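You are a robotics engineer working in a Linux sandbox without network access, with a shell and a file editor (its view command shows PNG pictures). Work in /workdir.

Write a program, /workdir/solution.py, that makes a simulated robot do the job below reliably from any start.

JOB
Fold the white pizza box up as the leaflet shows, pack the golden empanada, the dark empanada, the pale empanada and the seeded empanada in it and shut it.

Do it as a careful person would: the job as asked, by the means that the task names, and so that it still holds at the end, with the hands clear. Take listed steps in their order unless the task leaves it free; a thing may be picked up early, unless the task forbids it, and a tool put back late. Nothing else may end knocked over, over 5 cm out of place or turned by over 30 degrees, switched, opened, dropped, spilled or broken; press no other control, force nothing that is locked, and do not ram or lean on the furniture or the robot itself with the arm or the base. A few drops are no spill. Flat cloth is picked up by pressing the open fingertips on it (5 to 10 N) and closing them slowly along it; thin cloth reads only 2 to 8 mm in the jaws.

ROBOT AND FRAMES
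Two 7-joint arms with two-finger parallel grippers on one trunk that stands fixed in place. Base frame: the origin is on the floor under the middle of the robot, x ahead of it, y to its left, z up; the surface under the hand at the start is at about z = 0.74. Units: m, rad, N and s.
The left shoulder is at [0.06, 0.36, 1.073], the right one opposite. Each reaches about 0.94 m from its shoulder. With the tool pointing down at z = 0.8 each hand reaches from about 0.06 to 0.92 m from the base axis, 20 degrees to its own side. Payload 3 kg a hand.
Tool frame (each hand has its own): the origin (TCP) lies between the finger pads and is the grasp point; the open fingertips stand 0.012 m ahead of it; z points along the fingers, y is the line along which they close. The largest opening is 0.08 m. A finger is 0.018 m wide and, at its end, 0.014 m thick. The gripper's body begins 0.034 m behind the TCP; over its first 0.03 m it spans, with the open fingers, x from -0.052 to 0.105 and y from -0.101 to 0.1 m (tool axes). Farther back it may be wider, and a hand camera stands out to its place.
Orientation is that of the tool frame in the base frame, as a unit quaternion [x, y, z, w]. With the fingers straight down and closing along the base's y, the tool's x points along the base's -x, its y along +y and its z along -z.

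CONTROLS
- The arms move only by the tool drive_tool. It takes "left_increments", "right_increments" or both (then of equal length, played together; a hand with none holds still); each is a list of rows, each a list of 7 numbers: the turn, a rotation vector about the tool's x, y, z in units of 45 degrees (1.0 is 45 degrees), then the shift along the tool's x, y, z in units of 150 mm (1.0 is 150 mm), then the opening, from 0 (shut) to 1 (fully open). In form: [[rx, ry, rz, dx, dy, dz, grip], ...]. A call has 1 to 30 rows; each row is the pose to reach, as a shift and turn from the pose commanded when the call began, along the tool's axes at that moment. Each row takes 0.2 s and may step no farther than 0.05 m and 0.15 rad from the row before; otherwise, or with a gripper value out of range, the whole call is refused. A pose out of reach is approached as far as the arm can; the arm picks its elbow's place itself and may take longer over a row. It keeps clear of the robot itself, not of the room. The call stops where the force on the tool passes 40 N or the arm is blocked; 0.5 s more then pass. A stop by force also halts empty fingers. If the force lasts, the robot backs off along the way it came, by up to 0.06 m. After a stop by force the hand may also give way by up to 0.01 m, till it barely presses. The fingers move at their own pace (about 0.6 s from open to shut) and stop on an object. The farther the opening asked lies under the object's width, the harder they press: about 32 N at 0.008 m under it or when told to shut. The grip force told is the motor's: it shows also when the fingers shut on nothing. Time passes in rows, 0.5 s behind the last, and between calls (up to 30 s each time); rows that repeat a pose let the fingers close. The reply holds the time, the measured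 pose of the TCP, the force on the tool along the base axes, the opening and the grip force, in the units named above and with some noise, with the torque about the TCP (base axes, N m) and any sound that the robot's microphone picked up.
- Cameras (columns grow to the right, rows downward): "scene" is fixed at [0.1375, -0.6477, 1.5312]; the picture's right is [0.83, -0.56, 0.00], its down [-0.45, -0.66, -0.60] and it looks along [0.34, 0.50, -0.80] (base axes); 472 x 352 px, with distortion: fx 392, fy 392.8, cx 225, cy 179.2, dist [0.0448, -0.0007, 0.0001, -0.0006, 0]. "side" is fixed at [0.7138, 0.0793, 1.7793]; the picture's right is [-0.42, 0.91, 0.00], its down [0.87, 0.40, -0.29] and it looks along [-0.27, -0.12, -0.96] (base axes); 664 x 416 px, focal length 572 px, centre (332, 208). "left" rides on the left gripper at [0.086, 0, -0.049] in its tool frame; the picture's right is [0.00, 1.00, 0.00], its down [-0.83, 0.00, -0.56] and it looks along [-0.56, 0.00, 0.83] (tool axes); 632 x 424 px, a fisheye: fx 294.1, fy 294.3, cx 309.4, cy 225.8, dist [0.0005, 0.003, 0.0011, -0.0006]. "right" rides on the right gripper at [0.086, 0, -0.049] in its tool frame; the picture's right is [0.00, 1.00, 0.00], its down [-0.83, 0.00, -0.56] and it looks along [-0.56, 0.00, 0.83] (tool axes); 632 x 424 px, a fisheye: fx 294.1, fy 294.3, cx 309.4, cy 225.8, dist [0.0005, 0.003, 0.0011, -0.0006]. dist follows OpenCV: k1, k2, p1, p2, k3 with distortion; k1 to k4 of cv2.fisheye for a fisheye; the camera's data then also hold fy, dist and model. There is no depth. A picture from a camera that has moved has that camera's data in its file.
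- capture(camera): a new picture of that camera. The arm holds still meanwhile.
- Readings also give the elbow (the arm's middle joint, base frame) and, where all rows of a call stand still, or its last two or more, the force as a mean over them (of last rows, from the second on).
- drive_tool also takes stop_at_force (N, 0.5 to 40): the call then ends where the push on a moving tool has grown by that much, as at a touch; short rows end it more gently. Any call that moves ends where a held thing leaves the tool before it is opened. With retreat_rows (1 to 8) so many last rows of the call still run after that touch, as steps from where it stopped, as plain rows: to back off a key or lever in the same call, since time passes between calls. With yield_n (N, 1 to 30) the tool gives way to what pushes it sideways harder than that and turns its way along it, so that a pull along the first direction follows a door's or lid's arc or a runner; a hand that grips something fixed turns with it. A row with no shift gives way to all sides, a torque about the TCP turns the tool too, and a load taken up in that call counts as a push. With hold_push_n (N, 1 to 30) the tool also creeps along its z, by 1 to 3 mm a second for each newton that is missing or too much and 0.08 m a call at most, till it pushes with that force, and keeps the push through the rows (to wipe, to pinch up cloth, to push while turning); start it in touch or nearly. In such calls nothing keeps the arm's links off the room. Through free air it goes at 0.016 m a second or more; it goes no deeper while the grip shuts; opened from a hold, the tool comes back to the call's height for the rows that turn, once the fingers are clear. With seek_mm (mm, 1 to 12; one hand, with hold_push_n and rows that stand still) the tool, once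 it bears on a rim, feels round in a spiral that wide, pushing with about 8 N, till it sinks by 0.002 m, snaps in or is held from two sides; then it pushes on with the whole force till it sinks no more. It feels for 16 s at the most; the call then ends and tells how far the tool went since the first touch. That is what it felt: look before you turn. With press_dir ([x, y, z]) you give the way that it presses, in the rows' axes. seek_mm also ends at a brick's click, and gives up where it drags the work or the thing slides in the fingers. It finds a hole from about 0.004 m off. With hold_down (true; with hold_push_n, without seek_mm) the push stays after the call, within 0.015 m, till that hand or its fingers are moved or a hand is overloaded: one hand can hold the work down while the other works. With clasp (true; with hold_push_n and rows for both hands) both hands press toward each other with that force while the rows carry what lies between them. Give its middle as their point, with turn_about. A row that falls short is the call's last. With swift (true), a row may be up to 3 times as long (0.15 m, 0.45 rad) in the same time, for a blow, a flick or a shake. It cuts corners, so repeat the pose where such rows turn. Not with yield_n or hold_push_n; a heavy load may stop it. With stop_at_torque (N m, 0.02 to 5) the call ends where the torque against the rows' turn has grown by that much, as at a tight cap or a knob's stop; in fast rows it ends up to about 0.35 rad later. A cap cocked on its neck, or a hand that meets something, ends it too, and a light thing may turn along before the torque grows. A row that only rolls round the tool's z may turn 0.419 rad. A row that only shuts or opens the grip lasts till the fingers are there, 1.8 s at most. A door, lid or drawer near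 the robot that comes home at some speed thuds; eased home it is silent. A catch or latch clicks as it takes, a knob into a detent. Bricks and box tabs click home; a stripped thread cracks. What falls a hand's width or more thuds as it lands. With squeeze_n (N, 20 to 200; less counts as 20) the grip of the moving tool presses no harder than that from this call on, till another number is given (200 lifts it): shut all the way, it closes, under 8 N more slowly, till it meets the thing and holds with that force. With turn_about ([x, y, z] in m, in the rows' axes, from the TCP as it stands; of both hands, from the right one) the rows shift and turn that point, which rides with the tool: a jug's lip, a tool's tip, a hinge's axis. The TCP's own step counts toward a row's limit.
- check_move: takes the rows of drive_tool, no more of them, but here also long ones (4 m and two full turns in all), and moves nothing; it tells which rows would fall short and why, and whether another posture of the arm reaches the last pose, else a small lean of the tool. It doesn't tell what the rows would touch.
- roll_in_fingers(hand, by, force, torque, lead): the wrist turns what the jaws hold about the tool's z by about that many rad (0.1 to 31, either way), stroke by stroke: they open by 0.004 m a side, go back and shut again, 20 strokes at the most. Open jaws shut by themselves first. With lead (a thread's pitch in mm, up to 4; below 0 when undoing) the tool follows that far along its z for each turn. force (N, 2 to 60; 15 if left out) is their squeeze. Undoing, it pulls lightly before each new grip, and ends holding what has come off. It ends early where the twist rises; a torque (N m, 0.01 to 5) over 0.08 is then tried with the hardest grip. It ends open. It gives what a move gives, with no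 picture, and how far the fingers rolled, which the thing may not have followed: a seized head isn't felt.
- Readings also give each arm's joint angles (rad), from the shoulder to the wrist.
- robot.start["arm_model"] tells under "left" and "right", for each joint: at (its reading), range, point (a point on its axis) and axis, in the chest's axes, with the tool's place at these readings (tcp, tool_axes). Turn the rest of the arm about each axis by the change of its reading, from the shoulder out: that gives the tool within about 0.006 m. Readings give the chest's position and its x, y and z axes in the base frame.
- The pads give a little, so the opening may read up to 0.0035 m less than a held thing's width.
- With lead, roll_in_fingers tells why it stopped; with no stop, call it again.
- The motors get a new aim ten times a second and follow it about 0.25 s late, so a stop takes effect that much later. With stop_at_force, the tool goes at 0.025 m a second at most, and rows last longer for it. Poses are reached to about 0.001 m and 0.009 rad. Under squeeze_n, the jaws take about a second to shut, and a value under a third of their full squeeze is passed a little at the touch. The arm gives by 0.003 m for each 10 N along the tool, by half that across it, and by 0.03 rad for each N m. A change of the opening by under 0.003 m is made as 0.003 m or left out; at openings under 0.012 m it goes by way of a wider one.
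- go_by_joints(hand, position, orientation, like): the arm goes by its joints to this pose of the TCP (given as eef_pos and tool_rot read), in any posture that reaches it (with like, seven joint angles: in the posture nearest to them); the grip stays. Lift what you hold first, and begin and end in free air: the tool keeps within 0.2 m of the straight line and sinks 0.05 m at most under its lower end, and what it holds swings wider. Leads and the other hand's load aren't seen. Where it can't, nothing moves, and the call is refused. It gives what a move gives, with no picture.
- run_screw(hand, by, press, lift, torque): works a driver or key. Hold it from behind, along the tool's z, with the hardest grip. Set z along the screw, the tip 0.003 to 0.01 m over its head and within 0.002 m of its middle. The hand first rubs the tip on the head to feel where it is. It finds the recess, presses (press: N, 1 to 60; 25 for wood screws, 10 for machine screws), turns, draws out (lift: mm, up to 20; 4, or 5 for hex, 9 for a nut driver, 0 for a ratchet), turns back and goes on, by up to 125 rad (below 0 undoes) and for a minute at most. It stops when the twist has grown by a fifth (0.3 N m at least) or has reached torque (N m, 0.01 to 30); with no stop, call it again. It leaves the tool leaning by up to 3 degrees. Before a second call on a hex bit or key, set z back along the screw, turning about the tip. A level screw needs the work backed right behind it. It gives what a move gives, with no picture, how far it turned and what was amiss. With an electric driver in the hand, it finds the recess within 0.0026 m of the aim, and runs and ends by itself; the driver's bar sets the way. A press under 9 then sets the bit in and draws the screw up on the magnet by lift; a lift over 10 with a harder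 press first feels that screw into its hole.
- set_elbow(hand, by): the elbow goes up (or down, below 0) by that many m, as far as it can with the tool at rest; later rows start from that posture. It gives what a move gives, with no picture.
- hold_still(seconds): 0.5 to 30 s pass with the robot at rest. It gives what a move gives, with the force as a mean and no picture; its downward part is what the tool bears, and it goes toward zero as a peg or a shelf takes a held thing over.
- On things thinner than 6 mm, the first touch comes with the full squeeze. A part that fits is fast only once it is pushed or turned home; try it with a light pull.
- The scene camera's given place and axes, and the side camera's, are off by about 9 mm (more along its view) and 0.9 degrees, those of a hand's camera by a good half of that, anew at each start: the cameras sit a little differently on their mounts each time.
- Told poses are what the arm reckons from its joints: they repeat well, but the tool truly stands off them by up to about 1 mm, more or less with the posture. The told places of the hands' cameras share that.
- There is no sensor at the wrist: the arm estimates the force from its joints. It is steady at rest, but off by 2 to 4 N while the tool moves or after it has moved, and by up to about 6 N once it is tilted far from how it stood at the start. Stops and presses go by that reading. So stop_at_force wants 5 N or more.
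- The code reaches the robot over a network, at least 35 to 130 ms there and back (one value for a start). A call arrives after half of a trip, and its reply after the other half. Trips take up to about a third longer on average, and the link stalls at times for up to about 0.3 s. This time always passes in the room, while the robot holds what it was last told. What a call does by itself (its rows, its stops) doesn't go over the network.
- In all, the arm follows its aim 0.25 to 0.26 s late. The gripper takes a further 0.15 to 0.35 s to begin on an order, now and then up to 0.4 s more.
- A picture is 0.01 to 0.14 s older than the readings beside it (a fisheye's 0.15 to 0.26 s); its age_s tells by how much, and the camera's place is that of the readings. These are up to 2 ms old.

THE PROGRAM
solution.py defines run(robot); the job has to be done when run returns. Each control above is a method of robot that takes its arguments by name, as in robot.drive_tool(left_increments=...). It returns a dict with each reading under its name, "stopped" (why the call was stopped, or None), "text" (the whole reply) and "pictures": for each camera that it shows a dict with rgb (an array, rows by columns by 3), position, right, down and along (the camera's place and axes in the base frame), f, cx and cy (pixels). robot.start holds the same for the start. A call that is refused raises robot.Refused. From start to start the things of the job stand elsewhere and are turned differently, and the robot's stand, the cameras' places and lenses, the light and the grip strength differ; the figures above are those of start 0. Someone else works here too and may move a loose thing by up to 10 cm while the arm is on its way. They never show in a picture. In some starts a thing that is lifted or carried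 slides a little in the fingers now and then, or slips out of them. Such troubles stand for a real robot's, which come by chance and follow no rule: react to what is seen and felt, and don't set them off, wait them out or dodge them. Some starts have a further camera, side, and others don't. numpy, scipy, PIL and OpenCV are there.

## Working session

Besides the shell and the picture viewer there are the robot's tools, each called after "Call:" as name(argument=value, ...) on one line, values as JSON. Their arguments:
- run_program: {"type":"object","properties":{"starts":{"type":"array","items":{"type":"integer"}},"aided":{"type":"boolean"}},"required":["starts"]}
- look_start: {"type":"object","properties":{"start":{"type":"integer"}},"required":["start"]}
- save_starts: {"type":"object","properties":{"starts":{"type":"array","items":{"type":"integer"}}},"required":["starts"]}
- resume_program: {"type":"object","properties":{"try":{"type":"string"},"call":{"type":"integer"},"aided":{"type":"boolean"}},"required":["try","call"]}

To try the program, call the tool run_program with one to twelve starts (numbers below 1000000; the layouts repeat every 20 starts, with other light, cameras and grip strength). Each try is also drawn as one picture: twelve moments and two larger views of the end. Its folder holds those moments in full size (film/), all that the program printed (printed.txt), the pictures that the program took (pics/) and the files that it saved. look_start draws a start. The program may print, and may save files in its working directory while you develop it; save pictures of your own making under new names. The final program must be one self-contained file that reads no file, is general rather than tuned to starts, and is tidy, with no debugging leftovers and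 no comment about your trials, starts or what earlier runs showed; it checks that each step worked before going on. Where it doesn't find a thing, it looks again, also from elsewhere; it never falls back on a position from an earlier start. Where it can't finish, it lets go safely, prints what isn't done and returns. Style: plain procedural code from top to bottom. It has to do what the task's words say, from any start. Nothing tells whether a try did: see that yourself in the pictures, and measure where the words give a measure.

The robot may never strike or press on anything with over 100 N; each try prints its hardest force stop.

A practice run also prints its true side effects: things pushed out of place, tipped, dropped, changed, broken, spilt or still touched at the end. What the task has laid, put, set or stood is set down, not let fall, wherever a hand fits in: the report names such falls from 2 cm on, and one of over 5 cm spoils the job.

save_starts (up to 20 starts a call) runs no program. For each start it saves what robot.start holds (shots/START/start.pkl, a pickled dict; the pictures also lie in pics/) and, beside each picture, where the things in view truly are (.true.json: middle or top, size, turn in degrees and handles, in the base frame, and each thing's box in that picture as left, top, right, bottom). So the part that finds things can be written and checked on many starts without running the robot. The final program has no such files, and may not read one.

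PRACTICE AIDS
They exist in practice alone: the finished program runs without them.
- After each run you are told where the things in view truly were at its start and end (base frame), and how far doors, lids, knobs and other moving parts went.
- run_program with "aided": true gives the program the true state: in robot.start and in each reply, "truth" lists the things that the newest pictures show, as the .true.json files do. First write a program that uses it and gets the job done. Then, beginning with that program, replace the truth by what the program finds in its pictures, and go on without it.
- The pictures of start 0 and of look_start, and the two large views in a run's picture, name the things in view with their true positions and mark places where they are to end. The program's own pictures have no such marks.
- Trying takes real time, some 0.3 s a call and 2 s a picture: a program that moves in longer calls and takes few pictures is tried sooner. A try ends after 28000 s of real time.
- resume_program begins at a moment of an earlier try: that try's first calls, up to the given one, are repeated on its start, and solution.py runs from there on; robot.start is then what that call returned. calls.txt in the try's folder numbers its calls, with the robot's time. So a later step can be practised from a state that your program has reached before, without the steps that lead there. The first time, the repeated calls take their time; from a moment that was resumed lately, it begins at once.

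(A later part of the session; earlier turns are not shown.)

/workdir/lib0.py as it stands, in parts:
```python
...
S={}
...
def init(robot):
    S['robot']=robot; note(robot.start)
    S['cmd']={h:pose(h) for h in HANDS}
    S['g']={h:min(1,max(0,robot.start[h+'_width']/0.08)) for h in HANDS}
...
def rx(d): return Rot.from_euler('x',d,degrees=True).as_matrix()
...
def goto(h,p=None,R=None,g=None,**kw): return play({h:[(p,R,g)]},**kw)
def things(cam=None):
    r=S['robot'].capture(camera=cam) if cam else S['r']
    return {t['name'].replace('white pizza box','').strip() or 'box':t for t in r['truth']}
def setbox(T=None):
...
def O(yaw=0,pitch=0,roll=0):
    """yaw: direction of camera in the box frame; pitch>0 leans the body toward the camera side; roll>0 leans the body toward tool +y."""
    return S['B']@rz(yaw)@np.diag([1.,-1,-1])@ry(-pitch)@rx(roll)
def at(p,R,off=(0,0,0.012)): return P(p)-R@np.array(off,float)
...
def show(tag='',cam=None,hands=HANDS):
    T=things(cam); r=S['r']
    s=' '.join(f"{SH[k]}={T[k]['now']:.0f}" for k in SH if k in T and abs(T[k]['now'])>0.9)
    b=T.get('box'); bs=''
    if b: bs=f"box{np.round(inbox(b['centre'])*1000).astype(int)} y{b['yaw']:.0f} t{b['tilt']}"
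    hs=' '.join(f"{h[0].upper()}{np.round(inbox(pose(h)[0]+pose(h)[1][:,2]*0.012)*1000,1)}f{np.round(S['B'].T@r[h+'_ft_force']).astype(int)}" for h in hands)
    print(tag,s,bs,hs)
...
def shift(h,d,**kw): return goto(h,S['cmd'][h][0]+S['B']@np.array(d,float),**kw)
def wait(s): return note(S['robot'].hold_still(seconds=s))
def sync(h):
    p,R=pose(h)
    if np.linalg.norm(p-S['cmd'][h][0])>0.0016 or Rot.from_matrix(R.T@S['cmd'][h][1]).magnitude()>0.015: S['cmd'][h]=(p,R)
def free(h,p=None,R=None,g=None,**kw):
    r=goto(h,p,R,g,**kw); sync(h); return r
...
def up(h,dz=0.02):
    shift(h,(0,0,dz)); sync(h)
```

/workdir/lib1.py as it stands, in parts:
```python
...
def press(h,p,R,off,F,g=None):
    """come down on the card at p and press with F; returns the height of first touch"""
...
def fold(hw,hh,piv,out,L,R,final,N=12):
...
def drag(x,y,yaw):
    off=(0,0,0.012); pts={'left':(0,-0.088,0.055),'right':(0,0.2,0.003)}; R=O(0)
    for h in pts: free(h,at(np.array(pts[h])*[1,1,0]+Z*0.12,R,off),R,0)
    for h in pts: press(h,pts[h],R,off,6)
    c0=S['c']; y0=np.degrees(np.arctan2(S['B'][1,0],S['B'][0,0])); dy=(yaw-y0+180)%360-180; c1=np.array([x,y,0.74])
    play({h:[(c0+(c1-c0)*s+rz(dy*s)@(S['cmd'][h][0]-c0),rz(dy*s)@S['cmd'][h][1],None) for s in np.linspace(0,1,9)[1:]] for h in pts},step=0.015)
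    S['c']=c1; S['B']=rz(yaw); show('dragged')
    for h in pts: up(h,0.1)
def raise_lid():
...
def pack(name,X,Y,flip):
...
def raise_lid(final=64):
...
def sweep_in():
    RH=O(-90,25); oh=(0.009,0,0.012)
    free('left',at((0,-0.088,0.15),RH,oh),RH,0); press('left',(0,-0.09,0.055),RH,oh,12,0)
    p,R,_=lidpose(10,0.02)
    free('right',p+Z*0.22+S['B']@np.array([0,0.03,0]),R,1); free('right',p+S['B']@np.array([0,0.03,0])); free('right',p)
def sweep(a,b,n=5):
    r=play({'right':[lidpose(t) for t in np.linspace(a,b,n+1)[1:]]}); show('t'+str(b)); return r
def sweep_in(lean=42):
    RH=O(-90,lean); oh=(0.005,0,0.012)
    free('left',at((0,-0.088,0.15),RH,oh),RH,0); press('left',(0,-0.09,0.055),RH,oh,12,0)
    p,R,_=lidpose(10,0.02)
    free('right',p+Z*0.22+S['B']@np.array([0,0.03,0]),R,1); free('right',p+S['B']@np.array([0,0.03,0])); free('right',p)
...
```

```bash
cd /workdir
python3 - <<'E'
import json,glob
for f in glob.glob('shots/18/pics/*side.true.json'):
    d=json.load(open(f))
    for t in (d if isinstance(d,list) else d['things']): print(json.dumps(t)[:520])
E
```

```text
{"name": "white pizza box", "centre": [0.542, -0.082, 0.741], "size": [0.203, 0.183, 0.003], "yaw": 177.0, "tilt": 0, "foot_top_z": [0.74, 0.743], "box": [206, 131, 301, 250]}
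{"name": "golden empanada", "centre": [0.73, 0.349, 0.767], "size": [0.088, 0.05, 0.026], "yaw": -169.0, "tilt": 0, "foot_top_z": [0.754, 0.78], "box": [452, 158, 488, 197]}
{"name": "white pizza box inside", "top": [0.542, -0.084, 0.743], "size": [0.176, 0.146], "yaw": 177.0}
{"name": "dark empanada", "centre": [0.708, 0.426, 0.767], "size": [0.088, 0.05, 0.026], "yaw": -162.0, "tilt": 0, "foot_top_z": [0.754, 0.78], "box": [479, 134, 516, 171]}
{"name": "pale empanada", "centre": [0.613, 0.318, 0.767], "size": [0.088, 0.05, 0.026], "yaw": -160.0, "tilt": 0, "foot_top_z": [0.754, 0.78], "box": [413, 116, 450, 152]}
{"name": "seeded empanada", "centre": [0.594, 0.396, 0.767], "size": [0.088, 0.05, 0.026], "yaw": -167.0, "tilt": 0, "foot_top_z": [0.754, 0.78], "box": [442, 93, 477, 130]}
{"name": "serving board", "centre": [0.661, 0.375, 0.747], "size": [0.16, 0.26, 0.014], "yaw": 105.0, "tilt": 0, "foot_top_z": [0.74, 0.754], "box": [393, 83, 529, 219]}
{"name": "white pizza box left side", "centre": [0.669, -0.088, 0.741], "moves": "turns", "axis": [-0.05, -1.0, 0.0], "pivot": [0.644, -0.087, 0.741], "now": 0.0, "shut_open": [90.0, 0.0], "box": [220, 217, 309, 272]}
{"name": "white pizza box back wall", "centre": [0.537, -0.199, 0.741], "moves": "turns", "axis": [-1.0, 0.05, 0.0], "pivot": [0.538, -0.173, 0.741], "now": -0.0, "shut_open": [90.0, 0.0], "box": [176, 197, 219, 259]}
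{"name": "white pizza box left back ear", "centre": [0.663, -0.205, 0.741], "handles": [[0.652, -0.226, 0.741]], "moves": "turns", "axis": [-1.0, 0.05, 0.0], "pivot": [0.666, -0.176, 0.741], "now": 0.0, "shut_open": [90.0, 0.0], "box": [195, 251, 229, 278]}
{"name": "white pizza box front wall", "centre": [0.548, 0.035, 0.741], "moves": "turns", "axis": [1.0, -0.05, 0.0], "pivot": [0.547, 0.01, 0.741], "now": -0.0, "shut_open": [90.0, 0.0], "box": [266, 122, 324, 217]}
{"name": "white pizza box left front ear", "centre": [0.675, 0.029, 0.741], "handles": [[0.666, 0.052, 0.741]], "moves": "turns", "axis": [1.0, -0.05, 0.0], "pivot": [0.674, 0.0, 0.741], "now": -0.0, "shut_open": [90.0, 0.0], "box": [300, 208, 333, 239]}
{"name": "white pizza box wall top", "centre": [0.549, 0.064, 0.741], "moves": "turns", "axis": [1.0, -0.05, 0.0], "pivot": [0.549, 0.061, 0.741], "now": -0.0, "shut_open": [90.0, 0.0], "box": [289, 122, 326, 206]}
{"name": "white pizza box right side", "centre": [0.415, -0.076, 0.741], "moves": "turns", "axis": [0.05, 1.0, 0.0], "pivot": [0.441, -0.077, 0.741], "now": 0.0, "shut_open": [90.0, 0.0], "box": [204, 111, 265, 142]}
{"name": "white pizza box right back ear", "centre": [0.41, -0.192, 0.741], "handles": [[0.413, -0.214, 0.741]], "moves": "turns", "axis": [-1.0, 0.05, 0.0], "pivot": [0.41, -0.164, 0.741], "now": 0.0, "shut_open": [90.0, 0.0]}
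{"name": "white pizza box inner wall", "centre": [0.551, 0.092, 0.741], "handles": [[0.552, 0.11, 0.741]], "moves": "turns", "axis": [1.0, -0.05, 0.0], "pivot": [0.55, 0.067, 0.741], "now": -0.0, "shut_open": [90.0, 0.0], "box": [292, 115, 347, 205]}
```

```bash
cd /workdir; sed -n '/^def run/,$p' runs/038_start18/solution.py; cat runs/038_start18/printed.txt | cut -c1-200
```

```text
def run(robot):
  try:
    init(robot)
    setbox(things('side'))
    up('right',0.12)
    drag(0.52,-0.06,165); setbox(things('side'))
    R=O(-90); free('left',at((0.2,0,0.16),O(-45)),O(-45),1)
    RH=O(0,-40); oh=(-0.009,0,0.012)
    free('right',at((-0.05,0.215,0.1),RH,oh),RH,0); press('right',(-0.05,0.215,0.003),RH,oh,26)
    free('left',at((0.19,0.215,0.12),R),R,1)
    fold('left','right',(0.097,0.215),(1,0),0.043,R,152)
    up('right',0.1); R=O(90); free('right',at((-0.19,0.215,0.12),R),R,1); setbox()
    RH=O(0,20); oh=(0.009,0,0.012)
    free('left',at((0.038,0.215,0.1),RH,oh),RH,0); press('left',(0.038,0.215,0.003),RH,oh,26)
    fold('right','left',(-0.097,0.215),(-1,0),0.043,R,152)
    up('left',0.1); up('right',0.03); R=O(0); free('right',at((-0.1,0.41,0.12),R),R,1); setbox()
    RH=O(-90,22); oh=(0.009,0,0.012)
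    free('left',at((0,0.185,0.1),RH,oh),RH,0); press('left',(0,0.185,0.003),RH,oh,26)
    free('right',at((0,0.41,0.1),R),R,1)
    fold('right','left',(0,0.3155),(0,1),0.0435,R,174)
    up('left',0.1); show('end',cam='side')
  except SystemExit: pass
dragged LF=90 RF=90 RB=85 F=90 T=82 I=97 box[-2  1  2] y166 t0 L[ -0.6 -87.1  54.8]f[0 1 6] R[ -0.6 199.8   3.2]f[-5  4  5]
top 2.5 tip [138.5 215.5   0.8] d 4.5 k 0 pre LS=89 RS=89 LF=90 LB=87 RB=85 box[0 0 2] y167 t0 L[192.4 215.6   2.7]f[12 -2  2] R[-44.8 214.6   8.5]f[-4  0 17]
65 LS=89 RS=89 LF=90 LB=87 RB=85 RW=62 box[-1  0  2] y167 t0 L[169.2 215.8  39.8]f[10 -2  7] R[-45.7 214.3   8.8]f[-6  0 14]
120 LS=89 RS=89 LF=90 LB=87 RB=85 RW=117 box[-1  0  2] y167 t0 L[135.2 216.5  34.1]f[3 0 6] R[-45.7 214.3   8.8]f[-6 -1 15]
152 LS=89 RS=89 LF=90 LB=87 RB=85 RW=148 box[-1  0  2] y167 t0 L[121.4 216.3  22. ]f[1 1 4] R[-45.7 214.3   8.8]f[-6 -1 15]
held LS=89 RS=89 LF=90 LB=87 RB=85 RW=149 box[-1  0  2] y167 t0 L[121.4 216.2  21.7]f[0 1 4] R[-45.6 214.3   8.8]f[-6 -1 15]
rel LS=89 RS=89 LF=90 LB=87 RB=85 RW=88 box[0 0 2] y167 t0 
top 2.9 tip [-139.4  214.5    3. ] d 5.2 k 0 pre LS=89 RS=89 LB=87 RB=85 I=97 LW=3 RW=88 box[-1  2  2] y167 t0 L[ 28.2 216.3   5.6]f[ 10 -10  25] R[-193.3  214.7    5.5]f[-12   0   0]
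65 LS=89 RS=89 LB=87 RB=85 I=97 LW=65 RW=88 box[-1  2  2] y167 t0 L[ 28.3 216.5   5.6]f[ 9 -9 25] R[-170.   215.2   41.5]f[-9  0  5]
120 LS=89 RS=89 LB=87 RB=85 I=97 LW=118 RW=88 box[-1  2  2] y167 t0 L[ 28.3 216.6   5.6]f[ 9 -9 25] R[-136.9  213.8   35. ]f[-6  1  8]
152 LS=89 RS=89 LB=87 RB=85 I=97 LW=147 RW=88 box[-1  2  2] y167 t0 L[ 28.3 216.6   5.6]f[ 9 -9 25] R[-123.4  213.8   23.4]f[-1  0  5]
held LS=89 RS=89 LB=87 RB=85 I=97 LW=149 RW=88 box[-1  2  2] y167 t0 L[ 28.1 216.7   5.6]f[ 8 -9 24] R[-122.9  213.9   22.3]f[-1  1  5]
rel LS=89 RS=89 LB=87 RB=85 I=97 LW=88 RW=88 box[-3  3  2] y167 t0 
top 2.7 tip [  0.2 356.9   1.6] d 3.9 k 0 pre LS=89 RS=89 LB=87 RB=85 I=97 LW=88 RW=88 box[-1  1  2] y167 t0 L[ -1.4 194.2   6. ]f[  7 -12  25] R[  0.6 410.8   3.4]f[ 1 17  4]
65 LS=89 RS=89 LB=87 RB=85 I=97 LW=88 RW=88 Fl=68 box[-2  1  2] y167 t0 L[ -1.4 194.3   6. ]f[  7 -12  24] R[  0.4 384.9  41.9]f[1 7 6]
120 LS=89 RS=89 LB=87 RB=85 I=97 LW=88 RW=88 Fl=123 box[-2  1  2] y167 t0 L[ -1.6 194.3   6.1]f[  7 -11  24] R[  0.1 351.8  34. ]f[-2  3  4]
174 LS=89 RS=89 LB=87 RB=85 I=97 LW=88 RW=88 Fl=172 box[-2  2  2] y167 t0 L[ -1.6 194.4   6.1]f[  7 -10  24] R[  0.3 335.    9.7]f[-1  4  5]
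held LS=89 RS=89 LB=87 RB=85 I=97 LW=88 RW=88 Fl=172 box[-2  2  2] y167 t0 L[ -1.7 194.5   6.1]f[  7 -11  24] R[  0.2 335.    9.4]f[-1  3  6]
rel LS=89 RS=89 LB=87 RB=85 I=97 LW=88 RW=88 Fl=103 box[-2  3  2] y167 t0 
end LS=89 RS=89 LB=87 RB=85 T=82 LW=88 RW=88 Fl=103 box[-2  3  2] y167 t0 L[  0.1 196.1  92.8]f[ 0 -2  0] R[ -0.  366.1 115.8]f[ 0 -1  1]
```

```bash
cd /workdir; cat > exp.py <<'E'
def run(robot):
  try:
    init(robot)
    setbox(things('side'))
    up('right',0.12)
    drag(0.52,-0.06,165); setbox(things('side'))
    R=O(-90); free('left',at((0.2,0,0.16),O(-45)),O(-45),1)
    RH=O(0,-40); oh=(-0.009,0,0.012)
    free('right',at((-0.05,0.215,0.1),RH,oh),RH,0); press('right',(-0.05,0.215,0.003),RH,oh,26)
    free('left',at((0.19,0.215,0.12),R),R,1)
    fold('left','right',(0.097,0.215),(1,0),0.043,R,138)
    up('right',0.1); R=O(90); free('right',at((-0.19,0.215,0.12),R),R,1); setbox()
    RH=O(0,20); oh=(0.009,0,0.012)
    free('left',at((0.038,0.215,0.1),RH,oh),RH,0); press('left',(0.038,0.215,0.003),RH,oh,26)
    fold('right','left',(-0.097,0.215),(-1,0),0.043,R,138)
    up('left',0.1); up('right',0.03); R=O(0); free('right',at((-0.1,0.41,0.12),R),R,1); setbox()
    RH=O(-90,22); oh=(0.009,0,0.012)
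    free('left',at((0,0.185,0.1),RH,oh),RH,0); press('left',(0,0.185,0.003),RH,oh,26)
    free('right',at((0,0.41,0.1),R),R,1)
    fold('right','left',(0,0.3155),(0,1),0.0435,R,141)
    up('left',0.1); setbox(things('side'))
    raise_lid(); setbox(things('side')); free('right',at((0,0.36,0.25),O(90)),O(90))
    pack('pale empanada',-0.042,0.036,0); pack('golden empanada',0.042,0.036,1); pack('seeded empanada',-0.042,-0.031,0); pack('dark empanada',0.042,-0.031,1)
    setbox(things('side'))
    sweep_in()
    for a,b in ((10,60),(60,90),(90,105),(105,120),(120,130),(130,140),(140,148)): sweep(a,b)
    shift('left',(0,-0.01,0.01)); sync('left'); shift('left',(0,-0.1,0.06)); show('',cam='side')
    for a,b in ((148,155),(155,160)): sweep(a,b,3)
  except SystemExit: pass
E
cat lib0.py lib1.py exp.py > solution.py
```

```text
(no output)
```

Call:
resume_program(try="037_start18", call=200, aided=true)

```text
start 18: the program ran to its end; ended at 627 s after 188 calls; force stops 4, the hardest at 56 N; side effects: empanada box lid is still touched; picture: runs/045_start18/film.png
truly, at the start (base frame, m): white pizza box middle [0.542, -0.082, 0.741], turned 177.0 degrees; golden empanada middle [0.73, 0.349, 0.767], turned -169.0 degrees; white pizza box inside top [0.542, -0.084, 0.743], turned 177.0 degrees; dark empanada middle [0.708, 0.426, 0.767], turned -162.0 degrees; pale empanada middle [0.613, 0.318, 0.767], turned -160.0 degrees; seeded empanada middle [0.594, 0.396, 0.767], turned -167.0 degrees; serving board middle [0.661, 0.375, 0.747], turned 105.0 degrees; white pizza box left side middle [0.669, -0.088, 0.741], turned to 0.0 degrees (shut 90.0, open 0.0); white pizza box back wall middle [0.537, -0.199, 0.741], turned to -0.0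 degrees (shut 90.0, open 0.0); white pizza box left back ear middle [0.663, -0.205, 0.741], turned to 0.0 degrees (shut 90.0, open 0.0); white pizza box front wall middle [0.548, 0.035, 0.741], turned to -0.0 degrees (shut 90.0, open 0.0); white pizza box left front ear middle [0.675, 0.029, 0.741], turned to -0.0 degrees (shut 90.0, open 0.0); white pizza box wall top middle [0.549, 0.064, 0.741], turned to -0.0 degrees (shut 90.0, open 0.0); white pizza box right side middle [0.415, -0.076, 0.741], turned to 0.0 degrees (shut 90.0, open 0.0); white pizza box right back ear middle [0.41, -0.192, 0.741], turned to 0.0 degrees (shut 90.0, open 0.0); white pizza box inner wall middle [0.551, 0.092, 0.741], turned to -0.0 degrees (shut 90.0, open 0.0)
truly, at the end (base frame, m): white pizza box middle [0.537, -0.04, 0.741], turned 168.0 degrees; golden empanada middle [0.487, -0.069, 0.756], turned -12.0 degrees; white pizza box inside top [0.537, -0.042, 0.743], turned 168.0 degrees; dark empanada middle [0.502, -0.002, 0.756], turned -12.0 degrees; pale empanada middle [0.57, -0.088, 0.756], turned 168.0 degrees; seeded empanada middle [0.583, -0.02, 0.756], turned 168.0 degrees; white pizza box lid flap middle [0.546, -0.001, 0.91], turned to 84.5 degrees (shut 90.0, open 0.0); white pizza box lid middle [0.53, -0.073, 0.858], turned to 40.8 degrees (shut 90.0, open 0.0); white pizza box left lid wing middle [0.631, -0.078, 0.847], turned to 82.0 degrees (shut 90.0, open 0.0); white pizza box wall top middle [0.556, 0.046, 0.793], turned to 81.2 degrees (shut 90.0, open 0.0); white pizza box right lid wing middle [0.434, -0.035, 0.847], turned to 76.1 degrees (shut 90.0, open 0.0); white pizza box front wall middle [0.557, 0.05, 0.767], turned to 89.5 degrees (shut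 90.0, open 0.0); white pizza box inner wall middle [0.555, 0.043, 0.768], turned to 97.9 degrees (shut 90.0, open 0.0); white pizza box left front ear middle [0.627, 0.031, 0.768], turned to 89.6 degrees (shut 90.0, open 0.0); white pizza box back wall middle [0.517, -0.129, 0.767], turned to 90.5 degrees (shut 90.0, open 0.0); white pizza box left side middle [0.637, -0.062, 0.767], turned to 88.8 degrees (shut 90.0, open 0.0)
truly, parts that move: white pizza box left side turns from 90 (shut) to 0 (open) degrees: 0 at the start, 0 to 88.8 on the way, 88.8 at the end; white pizza box back wall turns from 90 (shut) to 0 (open) degrees: -0 at the start, -0.1 to 90.6 on the way, 90.5 at the end; white pizza box left back ear turns from 90 (shut) to 0 (open) degrees: 0 at the start, 0 to 86.9 on the way, 86.8 at the end; white pizza box front wall turns from 90 (shut) to 0 (open) degrees: -0 at the start, -0 to 90.5 on the way, 89.5 at the end; white pizza box left front ear turns from 90 (shut) to 0 (open) degrees: -0 at the start, -0 to 90.8 on the way, 89.6 at the end; white pizza box wall top turns from 90 (shut) to 0 (open) degrees: -0 at the start, -0 to 81.7 on the way, 81.2 at the end; white pizza box right side turns from 90 (shut) to 0 (open) degrees: 0 at the start, 0 to 89.1 on the way, 88.6 at the end; white pizza box right back ear turns from 90 (shut) to 0 (open) degrees: 0 at the start, 0 to 87.1 on the way, 87 at the end
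90 T=82 I=97 Bk=19 Fl=85 box[0 0 1] y167 t0 
seeded empanada 0.0473 3.2 [-0.3 -0.4 -0.3] (array([-0.041, -0.031,  0.016]), 167.0, 0)
 LS=89 RS=89 LF=90 RF=90 LB=87 F=90 T=82 I=97 Bk=19 Fl=85 box[0 0 1] y167 t0 
dark empanada 0.0473 3.9 [-0.2 -0.6 -0.7] (array([ 0.042, -0.032,  0.016]), -13.0, 0)
 LS=89 RS=89 LF=90 RF=90 RB=87 F=90 T=82 I=97 Bk=19 Fl=84 box[ 0 -1  1] y167 t0 
t60 RS=89 LF=90 RF=90 F=90 T=82 I=97 Lid=7 LW=81 RW=80 Fl=84 box[0 0 2] y167 t0 L[  0.  -86.9  58.3]f[-1 -1 10] R[  0.4 204.1 175.3]f[ 2  1 -1]
t90 RS=89 LF=90 RF=90 F=90 T=82 I=97 Lid=9 LW=81 RW=80 Fl=84 box[0 0 1] y167 t0 L[  0.  -86.9  58.3]f[ 0 -2 11] R[ -0.  100.5 204.7]f[2 2 0]
t105 RS=89 LF=90 RF=90 F=90 T=82 I=97 Lid=14 LW=81 RW=80 Fl=84 box[0 0 1] y167 t0 L[  0.  -86.9  58.3]f[ 0 -2 11] R[ -0.5  60.7 200.2]f[1 2 2]
t120 RS=89 LF=90 RF=90 F=90 T=82 I=97 Lid=29 LW=81 RW=80 Fl=84 box[0 0 1] y167 t0 L[  0.  -86.9  58.3]f[ 0 -2 11] R[  0.3  22.7 184.6]f[1 1 1]
t130 RS=89 LF=90 RF=90 F=90 T=82 I=97 Lid=39 LW=81 RW=80 Fl=84 box[0 0 1] y167 t0 L[  0.  -86.9  58.3]f[ 1 -3 11] R[ -0.5   0.5 169.3]f[1 2 2]
   ! stopped in row 5 (right hand): the force on the tool passed its limit at 43 N (the readings are from after the stop); the commanded pose is now the measured one
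t140 RS=89 LF=90 RF=90 F=90 T=82 I=98 Lid=41 LW=82 RW=78 Fl=84 box[-2 -3  3] y167 t1 L[ -1.9 -89.4  58.6]f[ 1 -4  4] R[ -2.8 -11.  170.7]f[1 8 9]
   ! stopped in row 2 (right hand): the force on the tool passed its limit at 45 N (the readings are from after the stop); the commanded pose is now the measured one
t148 RS=89 LF=90 RF=90 F=90 T=81 I=98 Lid=41 LW=82 RW=78 Fl=84 box[-4 -7  2] y167 t0 L[ -3.3 -92.7  59.4]f[ 3 -4  4] R[ -5.3 -14.  170.2]f[2 5 6]
 LF=90 RF=90 F=90 T=81 I=98 Bk=91 Lid=41 LW=82 RW=77 Fl=84 box[-4 -9  1] y167 t0 L[  -1.8 -201.8  129. ]f[ 1 -1  0] R[ -5.2 -14.7 169.4]f[0 2 5]
   ! stopped in row 2 (right hand): the force on the tool passed its limit at 56 N (the readings are from after the stop); the commanded pose is now the measured one
t155 LF=90 RF=90 F=90 T=81 I=98 Bk=91 Lid=41 LW=82 RW=76 Fl=84 box[ -5 -19   1] y168 t0 L[  -2.1 -202.5  128.5]f[ 1 -2  1] R[ -5.6 -23.7 168.5]f[-1  1  5]
   ! stopped in row 2 (right hand): the force on the tool passed its limit at 44 N (the readings are from after the stop); the commanded pose is now the measured one
t160 LF=90 RF=90 F=90 T=81 I=98 Bk=90 Lid=41 LW=82 RW=76 Fl=84 box[ -6 -27   1] y168 t0 L[  -2.1 -201.6  128.7]f[ 1 -1  0] R[ -8.  -29.6 166.3]f[1 2 5]
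```

```bash
cd /workdir
ls runs | tail -3; cut -c1-170 runs/045_start18/printed.txt | sed -n 1,26p; grep -n "capture\|hold_still" runs/038_start18/calls.txt | tail -8
```

```text
043_start18
044_start18
045_start18
dragged LF=90 RF=90 RB=85 F=90 T=82 I=98 box[-3  1  2] y166 t0 L[ -1.  -87.3  54.9]f[-1  0  6] R[ -3.3 199.6   3.2]f[-5  2  7]
top 2.8 tip [134.9 216.3   1.1] d 6.1 k 2 pre LS=89 RS=89 LB=87 RB=85 I=98 box[-1  1  2] y167 t0 L[188.8 216.4   3.3]f[14 -1  4] R[-44.5 214.5   8.5]f[-4  0 16]
65 LS=89 RS=89 LB=87 RB=85 I=98 RW=61 box[-2  0  2] y167 t0 L[165.2 216.4  39.8]f[10 -2  8] R[-45.7 214.7   8.5]f[-7 -2 16]
120 LS=89 RS=89 LB=87 RB=85 I=98 RW=116 box[-2  0  2] y167 t0 L[132.2 217.6  34.4]f[ 3 -1  5] R[-45.7 214.7   8.5]f[-7 -2 17]
138 LS=89 RS=89 LB=87 RB=85 I=98 RW=135 box[-2  0  2] y167 t0 L[123.2 217.5  28.1]f[2 0 6] R[-45.7 214.7   8.5]f[-7 -2 16]
held LS=89 RS=89 LB=87 RB=85 I=98 RW=136 box[-2  0  2] y167 t0 L[123.1 217.5  28. ]f[2 0 5] R[-45.7 214.6   8.5]f[-7 -1 16]
rel LS=89 RS=89 LB=87 RB=85 I=98 RW=80 box[-1  1  2] y167 t0 
top 2.9 tip [-138.9  214.4    2.8] d 4.7 k 0 pre LS=89 RS=89 LB=87 RB=85 I=98 LW=2 RW=80 box[-1  1  2] y167 t0 L[ 29.  216.3   5.4]f[ 12 -10  28] R[-192.9  215.4    5.4]f
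65 LS=89 RS=89 LB=87 RB=85 I=98 LW=64 RW=80 box[-1  1  2] y167 t0 L[ 29.  216.5   5.4]f[11 -9 27] R[-168.8  215.7   41.9]f[-9 -1  5]
120 LS=89 RS=89 LB=87 RB=85 I=98 LW=119 RW=80 box[-1  1  2] y167 t0 L[ 29.  216.5   5.4]f[11 -9 27] R[-135.7  214.6   34.9]f[-4  2  5]
138 LS=89 RS=89 LB=87 RB=85 I=98 LW=136 RW=80 box[-1  1  2] y167 t0 L[ 29.  216.5   5.4]f[11 -8 27] R[-127.2  214.9   28.5]f[-3  1  5]
held LS=89 RS=89 LB=87 RB=85 I=98 LW=138 RW=80 box[-1  1  2] y167 t0 L[ 28.9 216.6   5.4]f[10 -8 27] R[-126.7  214.8   27.6]f[-2  1  5]
rel LS=89 RS=89 LB=87 RB=85 I=98 LW=82 RW=80 box[-2  2  2] y167 t0 
top 2.7 tip [  0.7 357.1   1.4] d 4.1 k 0 pre LS=89 RS=89 LB=87 RB=85 I=98 LW=82 RW=80 box[-1  2  2] y167 t0 L[ -1.5 194.7   6.2]f[  9 -11  25] R[  1.5 411.    3.3]f[-2 1
65 LS=89 RS=89 LB=87 RB=85 I=98 LW=82 RW=80 Fl=68 box[-2  1  2] y167 t0 L[ -2.  194.3   6.1]f[  8 -10  24] R[  0.3 385.2  41.7]f[0 8 8]
120 LS=89 RS=89 LB=87 RB=85 I=98 LW=82 RW=80 Fl=123 box[-2  1  2] y167 t0 L[ -2.  194.4   6.1]f[  8 -10  24] R[  1.4 352.8  32.5]f[0 4 2]
141 LS=89 RS=89 LB=87 RB=85 I=98 LW=82 RW=80 Fl=142 box[-2  1  2] y167 t0 L[ -2.1 194.5   6.1]f[  8 -10  24] R[  1.3 344.   25.3]f[-1  6  3]
held LS=89 RS=89 LB=87 RB=85 I=98 LW=82 RW=80 Fl=143 box[-2  1  2] y167 t0 L[ -2.1 194.5   6.1]f[  8 -10  25] R[  1.2 343.7  25.1]f[-1  5  3]
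rel LS=89 RS=89 LB=87 RB=85 I=98 LW=82 RW=80 Fl=85 box[-4  2  2] y167 t0 
0.0029 19.7
24 LS=89 RS=89 LF=91 RF=90 F=90 T=82 I=97 Lid=8 LW=90 Fl=85 box[0 0 5] y167 t2 L[ -1.9 -83.5  56.8]f[ 4 -5 18] R[-96.6 236.1  88.7]f[-3  5 -2]
44 LS=89 RS=89 LF=91 RF=90 F=90 T=82 I=97 Lid=10 LW=90 Fl=85 box[0 0 4] y167 t1 L[ -1.7 -83.   56.7]f[ 4 -3 18] R[-96.9 194.9 131.5]f[-2  4 -2]
64 LS=89 RS=89 LF=90 RF=90 F=90 T=82 I=97 Lid=7 LW=90 Fl=85 box[0 0 3] y167 t1 L[ -1.8 -82.9  56.7]f[ 4 -2 19] R[-96.8 142.6 157.3]f[-2  6  0]
back LS=89 RS=89 LF=90 RF=90 F=90 T=82 I=97 Lid=6 LW=90 Fl=85 box[0 0 2] y166 t0 L[ -2.2 -82.6  56.7]f[ 4 -3 19] R[-96.7 204.9 121.2]f[-1 -5 -2]
rel LS=89 RS=89 LF=90 RF=90 F=90 T=82 I=97 Lid=-2 LW=82 Fl=85 box[0 0 1] y167 t0 L[ -0.5 -82.6 148.5]f[ 0 -1 -1] R[-97.2 176.3 221.5]f[-1 -1 -2]
pale empanada 0.0473 3.3 [ 0.2 -1.   0.1] (array([-0.041,  0.035,  0.016]), 167.0, 0)
199:199 333.6 s hold_still
200:200 333.7 s capture
201:201 333.9 s capture
216:216 352.4 s capture
236:236 386.0 s hold_still
259:259 425.6 s hold_still
285:285 468.0 s hold_still
289:289 472.7 s capture
```

```bash
cd /workdir; cat >> lib1.py <<'E'
def lidpose(t,away=0):
    lean=np.interp(t,[0,90,160,180],[40,32,30,20]); R=O(90,lean); r=np.interp(t,[100,135],[0.1565,0.11])
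    b,l=min(t,90),max(t-90,0)
    piv=np.array([0,0.0916,0.0015])+rx(b)@np.array([0,0.0509,0])
    if t<90-lean: p=piv+rx(t)@np.array([0,0.1745,-0.0015]); off=(-0.009,0,-0.006)
    else: p=piv+rx(t)@np.array([0,r,-0.0015]); off=(-0.009*np.clip((180-t-lean)/5,-1,1),0,0.012)
    return at(p,R,off)+S['B']@np.array([0,away,0]),R,None
E
cat > exp.py <<'E'
def run(robot):
  try:
    init(robot)
    setbox(things('side'))
    up('left',0.1); up('right',0.03); R=O(0); free('right',at((-0.1,0.41,0.12),R),R,1); setbox()
    RH=O(-90,22); oh=(0.009,0,0.012)
    free('left',at((0,0.185,0.1),RH,oh),RH,0); press('left',(0,0.185,0.003),RH,oh,26)
    free('right',at((0,0.41,0.1),R),R,1)
    fold('right','left',(0,0.3155),(0,1),0.0435,R,143)
    up('left',0.1); setbox(things('side'))
    raise_lid(); setbox(things('side')); free('right',at((0,0.36,0.25),O(90)),O(90))
    pack('pale empanada',-0.042,0.036,0); pack('golden empanada',0.042,0.036,1); pack('seeded empanada',-0.042,-0.031,0); pack('dark empanada',0.042,-0.031,1)
    setbox(things('side'))
    sweep_in()
    for a,b in ((10,60),(60,100),(100,120),(120,135),(135,148)):
        if sweep(a,b)['stopped']: raise SystemExit
    RH=O(-90,42); oh=(-0.009,0,0.012)
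    shift('left',(0,-0.005,0.008)); sync('left'); free('left',at((0,-0.105,0.076),RH,oh)); show('',cam='side')
    sweep(148,162); goto('left',at((0,-0.077,0.076),RH,oh),step=0.006); show('guide')
    sweep(162,168,3); shift('left',(0,-0.05,0)); shift('left',(0,-0.05,0.06)); show('in')
    for a,b in ((168,174),(174,178),(178,181),(181,183),(183,185)):
        r=sweep(a,b,3)
        if r['stopped']: break
    wait(8); show('held',hands=('right',))
    for k in range(3): shift('right',(0,0,0.012)); show('up',hands=('right',))
  except SystemExit: pass
E
cat lib0.py lib1.py exp.py > solution.py
```

```text
(no output)
```

Call:
resume_program(try="038_start18", call=261, aided=true)

```text
start 18: the program ran to its end; ended at 645 s after 141 calls; force stops 0; side effects: none; picture: runs/046_start18/film.png
truly, at the start (base frame, m): white pizza box middle [0.542, -0.082, 0.741], turned 177.0 degrees; golden empanada middle [0.73, 0.349, 0.767], turned -169.0 degrees; white pizza box inside top [0.542, -0.084, 0.743], turned 177.0 degrees; dark empanada middle [0.708, 0.426, 0.767], turned -162.0 degrees; pale empanada middle [0.613, 0.318, 0.767], turned -160.0 degrees; seeded empanada middle [0.594, 0.396, 0.767], turned -167.0 degrees; serving board middle [0.661, 0.375, 0.747], turned 105.0 degrees; white pizza box left side middle [0.669, -0.088, 0.741], turned to 0.0 degrees (shut 90.0, open 0.0); white pizza box back wall middle [0.537, -0.199, 0.741], turned to -0.0 degrees (shut 90.0, open 0.0); white pizza box left back ear middle [0.663, -0.205, 0.741], turned to 0.0 degrees (shut 90.0, open 0.0); white pizza box front wall middle [0.548, 0.035, 0.741], turned to -0.0 degrees (shut 90.0, open 0.0); white pizza box left front ear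 middle [0.675, 0.029, 0.741], turned to -0.0 degrees (shut 90.0, open 0.0); white pizza box wall top middle [0.549, 0.064, 0.741], turned to -0.0 degrees (shut 90.0, open 0.0); white pizza box right side middle [0.415, -0.076, 0.741], turned to 0.0 degrees (shut 90.0, open 0.0); white pizza box right back ear middle [0.41, -0.192, 0.741], turned to 0.0 degrees (shut 90.0, open 0.0); white pizza box inner wall middle [0.551, 0.092, 0.741], turned to -0.0 degrees (shut 90.0, open 0.0)
truly, at the end (base frame, m): white pizza box middle [0.527, -0.052, 0.741], turned 167.0 degrees; golden empanada middle [0.476, -0.079, 0.756], turned -14.0 degrees; white pizza box inside top [0.526, -0.054, 0.743], turned 167.0 degrees; dark empanada middle [0.493, -0.013, 0.756], turned -13.0 degrees; pale empanada middle [0.56, -0.098, 0.756], turned 166.0 degrees; seeded empanada middle [0.575, -0.032, 0.756], turned 166.0 degrees; white pizza box lid middle [0.525, -0.057, 0.789], turned to 92.2 degrees (shut 90.0, open 0.0); white pizza box wall top middle [0.547, 0.034, 0.793], turned to 82.0 degrees (shut 90.0, open 0.0); white pizza box lid flap middle [0.546, 0.027, 0.765], turned to 88.0 degrees (shut 90.0, open 0.0); white pizza box inner wall middle [0.546, 0.03, 0.768], turned to 97.1 degrees (shut 90.0, open 0.0); white pizza box front wall middle [0.548, 0.037, 0.767], turned to 89.5 degrees (shut 90.0, open 0.0); white pizza box left lid wing middle [0.621, -0.077, 0.769], turned to 88.3 degrees (shut 90.0, open 0.0); white pizza box right lid wing middle [0.431, -0.032, 0.769], turned to 88.4 degrees (shut 90.0, open 0.0); white pizza box left side middle [0.626, -0.076, 0.767], turned to 89.5 degrees (shut 90.0, open 0.0); white pizza box back wall middle [0.505, -0.141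, 0.767], turned to 90.0 degrees (shut 90.0, open 0.0); white pizza box right side middle [0.428, -0.028, 0.767], turned to 89.5 degrees (shut 90.0, open 0.0)
truly, parts that move: white pizza box left side turns from 90 (shut) to 0 (open) degrees: 0 at the start, 0 to 89.5 on the way, 89.5 at the end; white pizza box back wall turns from 90 (shut) to 0 (open) degrees: -0 at the start, -0.1 to 90.5 on the way, 90 at the end; white pizza box left back ear turns from 90 (shut) to 0 (open) degrees: 0 at the start, 0 to 86.9 on the way, 86.2 at the end; white pizza box front wall turns from 90 (shut) to 0 (open) degrees: -0 at the start, -0 to 90.5 on the way, 89.5 at the end; white pizza box left front ear turns from 90 (shut) to 0 (open) degrees: -0 at the start, -0 to 90.8 on the way, 89.6 at the end; white pizza box wall top turns from 90 (shut) to 0 (open) degrees: -0 at the start, -0 to 82 on the way, 82 at the end; white pizza box right side turns from 90 (shut) to 0 (open) degrees: 0 at the start, 0 to 89.5 on the way, 89.5 at the end; white pizza box right back ear turns from 90 (shut) to 0 (open) degrees: 0 at the start, 0 to 87.1 on the way, 86.8 at the end
86 box[0 0 2] y167 t0 L[ -1.  -86.6  58.4]f[ 1 -1 15] R[  0.2  72.2 200.1]f[0 2 1]
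t120 LS=89 LF=90 RF=90 F=90 T=82 I=97 Lid=30 LW=88 RW=88 Fl=86 box[0 0 1] y167 t0 L[ -1.  -86.6  58.4]f[ 1 -1 15] R[ -0.5  34.9 159.6]f[1 3 2]
t135 LF=90 RF=90 F=90 T=82 I=97 Bk=90 Lid=45 LW=88 RW=88 Fl=86 box[0 0 1] y167 t0 L[ -1.  -86.6  58.5]f[ 1 -2 16] R[ -0.3  21.6 124.8]f[0 2 3]
t148 LF=90 RF=90 F=90 T=82 I=97 Bk=90 Lid=58 LW=88 RW=88 Fl=86 box[0 0 1] y167 t0 L[ -1.1 -86.6  58.5]f[ 1 -2 16] R[ -0.8   0.9 108.8]f[1 2 1]
 LF=90 RF=90 F=90 T=82 I=97 Bk=90 Lid=58 LW=88 RW=88 Fl=86 box[0 0 1] y167 t0 L[  -0.2 -111.4   70.5]f[ 0 -1  0] R[ -1.    1.2 108.5]f[1 1 1]
t162 LF=90 RF=90 F=90 T=82 I=97 Bk=90 Lid=71 LW=88 RW=88 Fl=86 box[  1 -13   1] y167 t0 L[  -0.1 -111.5   70.4]f[ 1 -1  0] R[ -0.8 -21.3  90.1]f[0 1 3]
guide LF=90 RF=90 F=90 T=82 I=97 Bk=89 Lid=72 LW=88 RW=88 Fl=123 box[ -1 -12   1] y167 t0 L[ -0.8 -84.   70.4]f[ 0 -3  0] R[ -1.3 -20.8  90.4]f[-1  2  5]
t168 LF=90 RF=90 F=90 T=82 I=97 Bk=89 Lid=78 LW=88 RW=88 Fl=138 box[ -1 -12   1] y167 t0 L[ -0.3 -84.9  69.6]f[ 0 -5 -1] R[ -1.2 -23.3  80.4]f[1 2 8]
in LS=89 RS=89 F=90 T=82 I=97 Bk=90 Lid=78 LW=88 RW=88 Fl=96 box[ -1 -12   1] y167 t0 L[   0.5 -182.6  130.3]f[ 0 -1 -1] R[ -0.7 -24.2  79. ]f[1 2 2]
t174 LS=89 RS=89 F=90 T=82 I=97 Bk=90 Lid=84 LW=88 RW=88 Fl=94 box[ -1 -12   1] y167 t0 L[   0.1 -183.8  130.4]f[ 1 -1  0] R[ -0.7 -26.5  66.6]f[1 0 5]
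t178 LS=89 RS=89 F=90 T=82 I=97 Bk=90 Lid=89 LW=88 RW=88 Fl=91 box[ -1 -12   1] y167 t0 L[   0.2 -183.8  130.4]f[ 0 -1  1] R[ -1.  -27.3  58.8]f[0 2 1]
t181 LS=89 RS=89 F=90 T=82 I=97 Bk=90 Lid=92 LW=88 RW=88 Fl=88 box[ -1 -12   1] y167 t0 L[   0.2 -183.8  130.3]f[ 0 -1  1] R[ -0.9 -27.4  53.5]f[0 1 4]
t183 LS=89 RS=89 F=90 T=82 I=97 Bk=90 Lid=92 LW=88 RW=88 Fl=88 box[ -1 -12   1] y167 t0 L[   0.3 -183.8  130.4]f[ 0 -1  1] R[ -0.9 -27.3  53.3]f[ 2  1 12]
t185 LS=89 RS=89 F=90 T=82 I=97 Bk=90 Lid=92 LW=88 RW=88 Fl=89 box[ -1 -12   1] y167 t0 L[   0.5 -183.8  130.5]f[ 0 -1  1] R[ -1.  -27.3  53.2]f[ 4  3 21]
held LS=90 RS=90 F=90 T=82 I=97 Bk=90 Lid=92 LW=88 RW=88 Fl=89 box[ -1 -12   1] y167 t0 R[ -1.  -27.5  53.2]f[ 3  3 21]
up LS=90 RS=90 F=90 T=82 I=97 Bk=90 Lid=92 LW=88 RW=88 Fl=88 box[ -1 -12   1] y167 t0 R[ -0.8 -26.9  56.8]f[ 0  1 -2]
up LS=90 RS=90 F=90 T=82 I=97 Bk=90 Lid=92 LW=88 RW=88 Fl=88 box[ -1 -12   1] y167 t0 R[ -0.6 -26.7  69.1]f[ 0 -1 -1]
up LS=90 RS=90 F=90 T=82 I=97 Bk=90 Lid=92 LW=88 RW=88 Fl=88 box[ -1 -12   1] y167 t0 R[ -0.6 -26.8  81.5]f[-2  0 -1]
```

```bash
cd /workdir
grep -n "!" runs/046_start18/printed.txt | cut -c1-200; tail -22 runs/046_start18/calls.txt | tr '\n' ';'
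```

```text
381 612.8 s drive_tool;382 614.4 s drive_tool;383 616.0 s drive_tool;384 617.6 s drive_tool;385 619.4 s drive_tool;386 620.2 s drive_tool;387 621.1 s drive_tool;388 621.2 s capture;389 622.9 s drive_tool;390 624.5 s drive_tool;391 625.7 s drive_tool;392 626.7 s drive_tool;393 627.7 s drive_tool;394 628.9 s drive_tool;395 630.1 s drive_tool;396 631.4 s drive_tool;397 632.6 s drive_tool;398 633.9 s drive_tool;399 642.5 s hold_still;400 643.3 s drive_tool;401 644.1 s drive_tool;402 644.9 s drive_tool;
```

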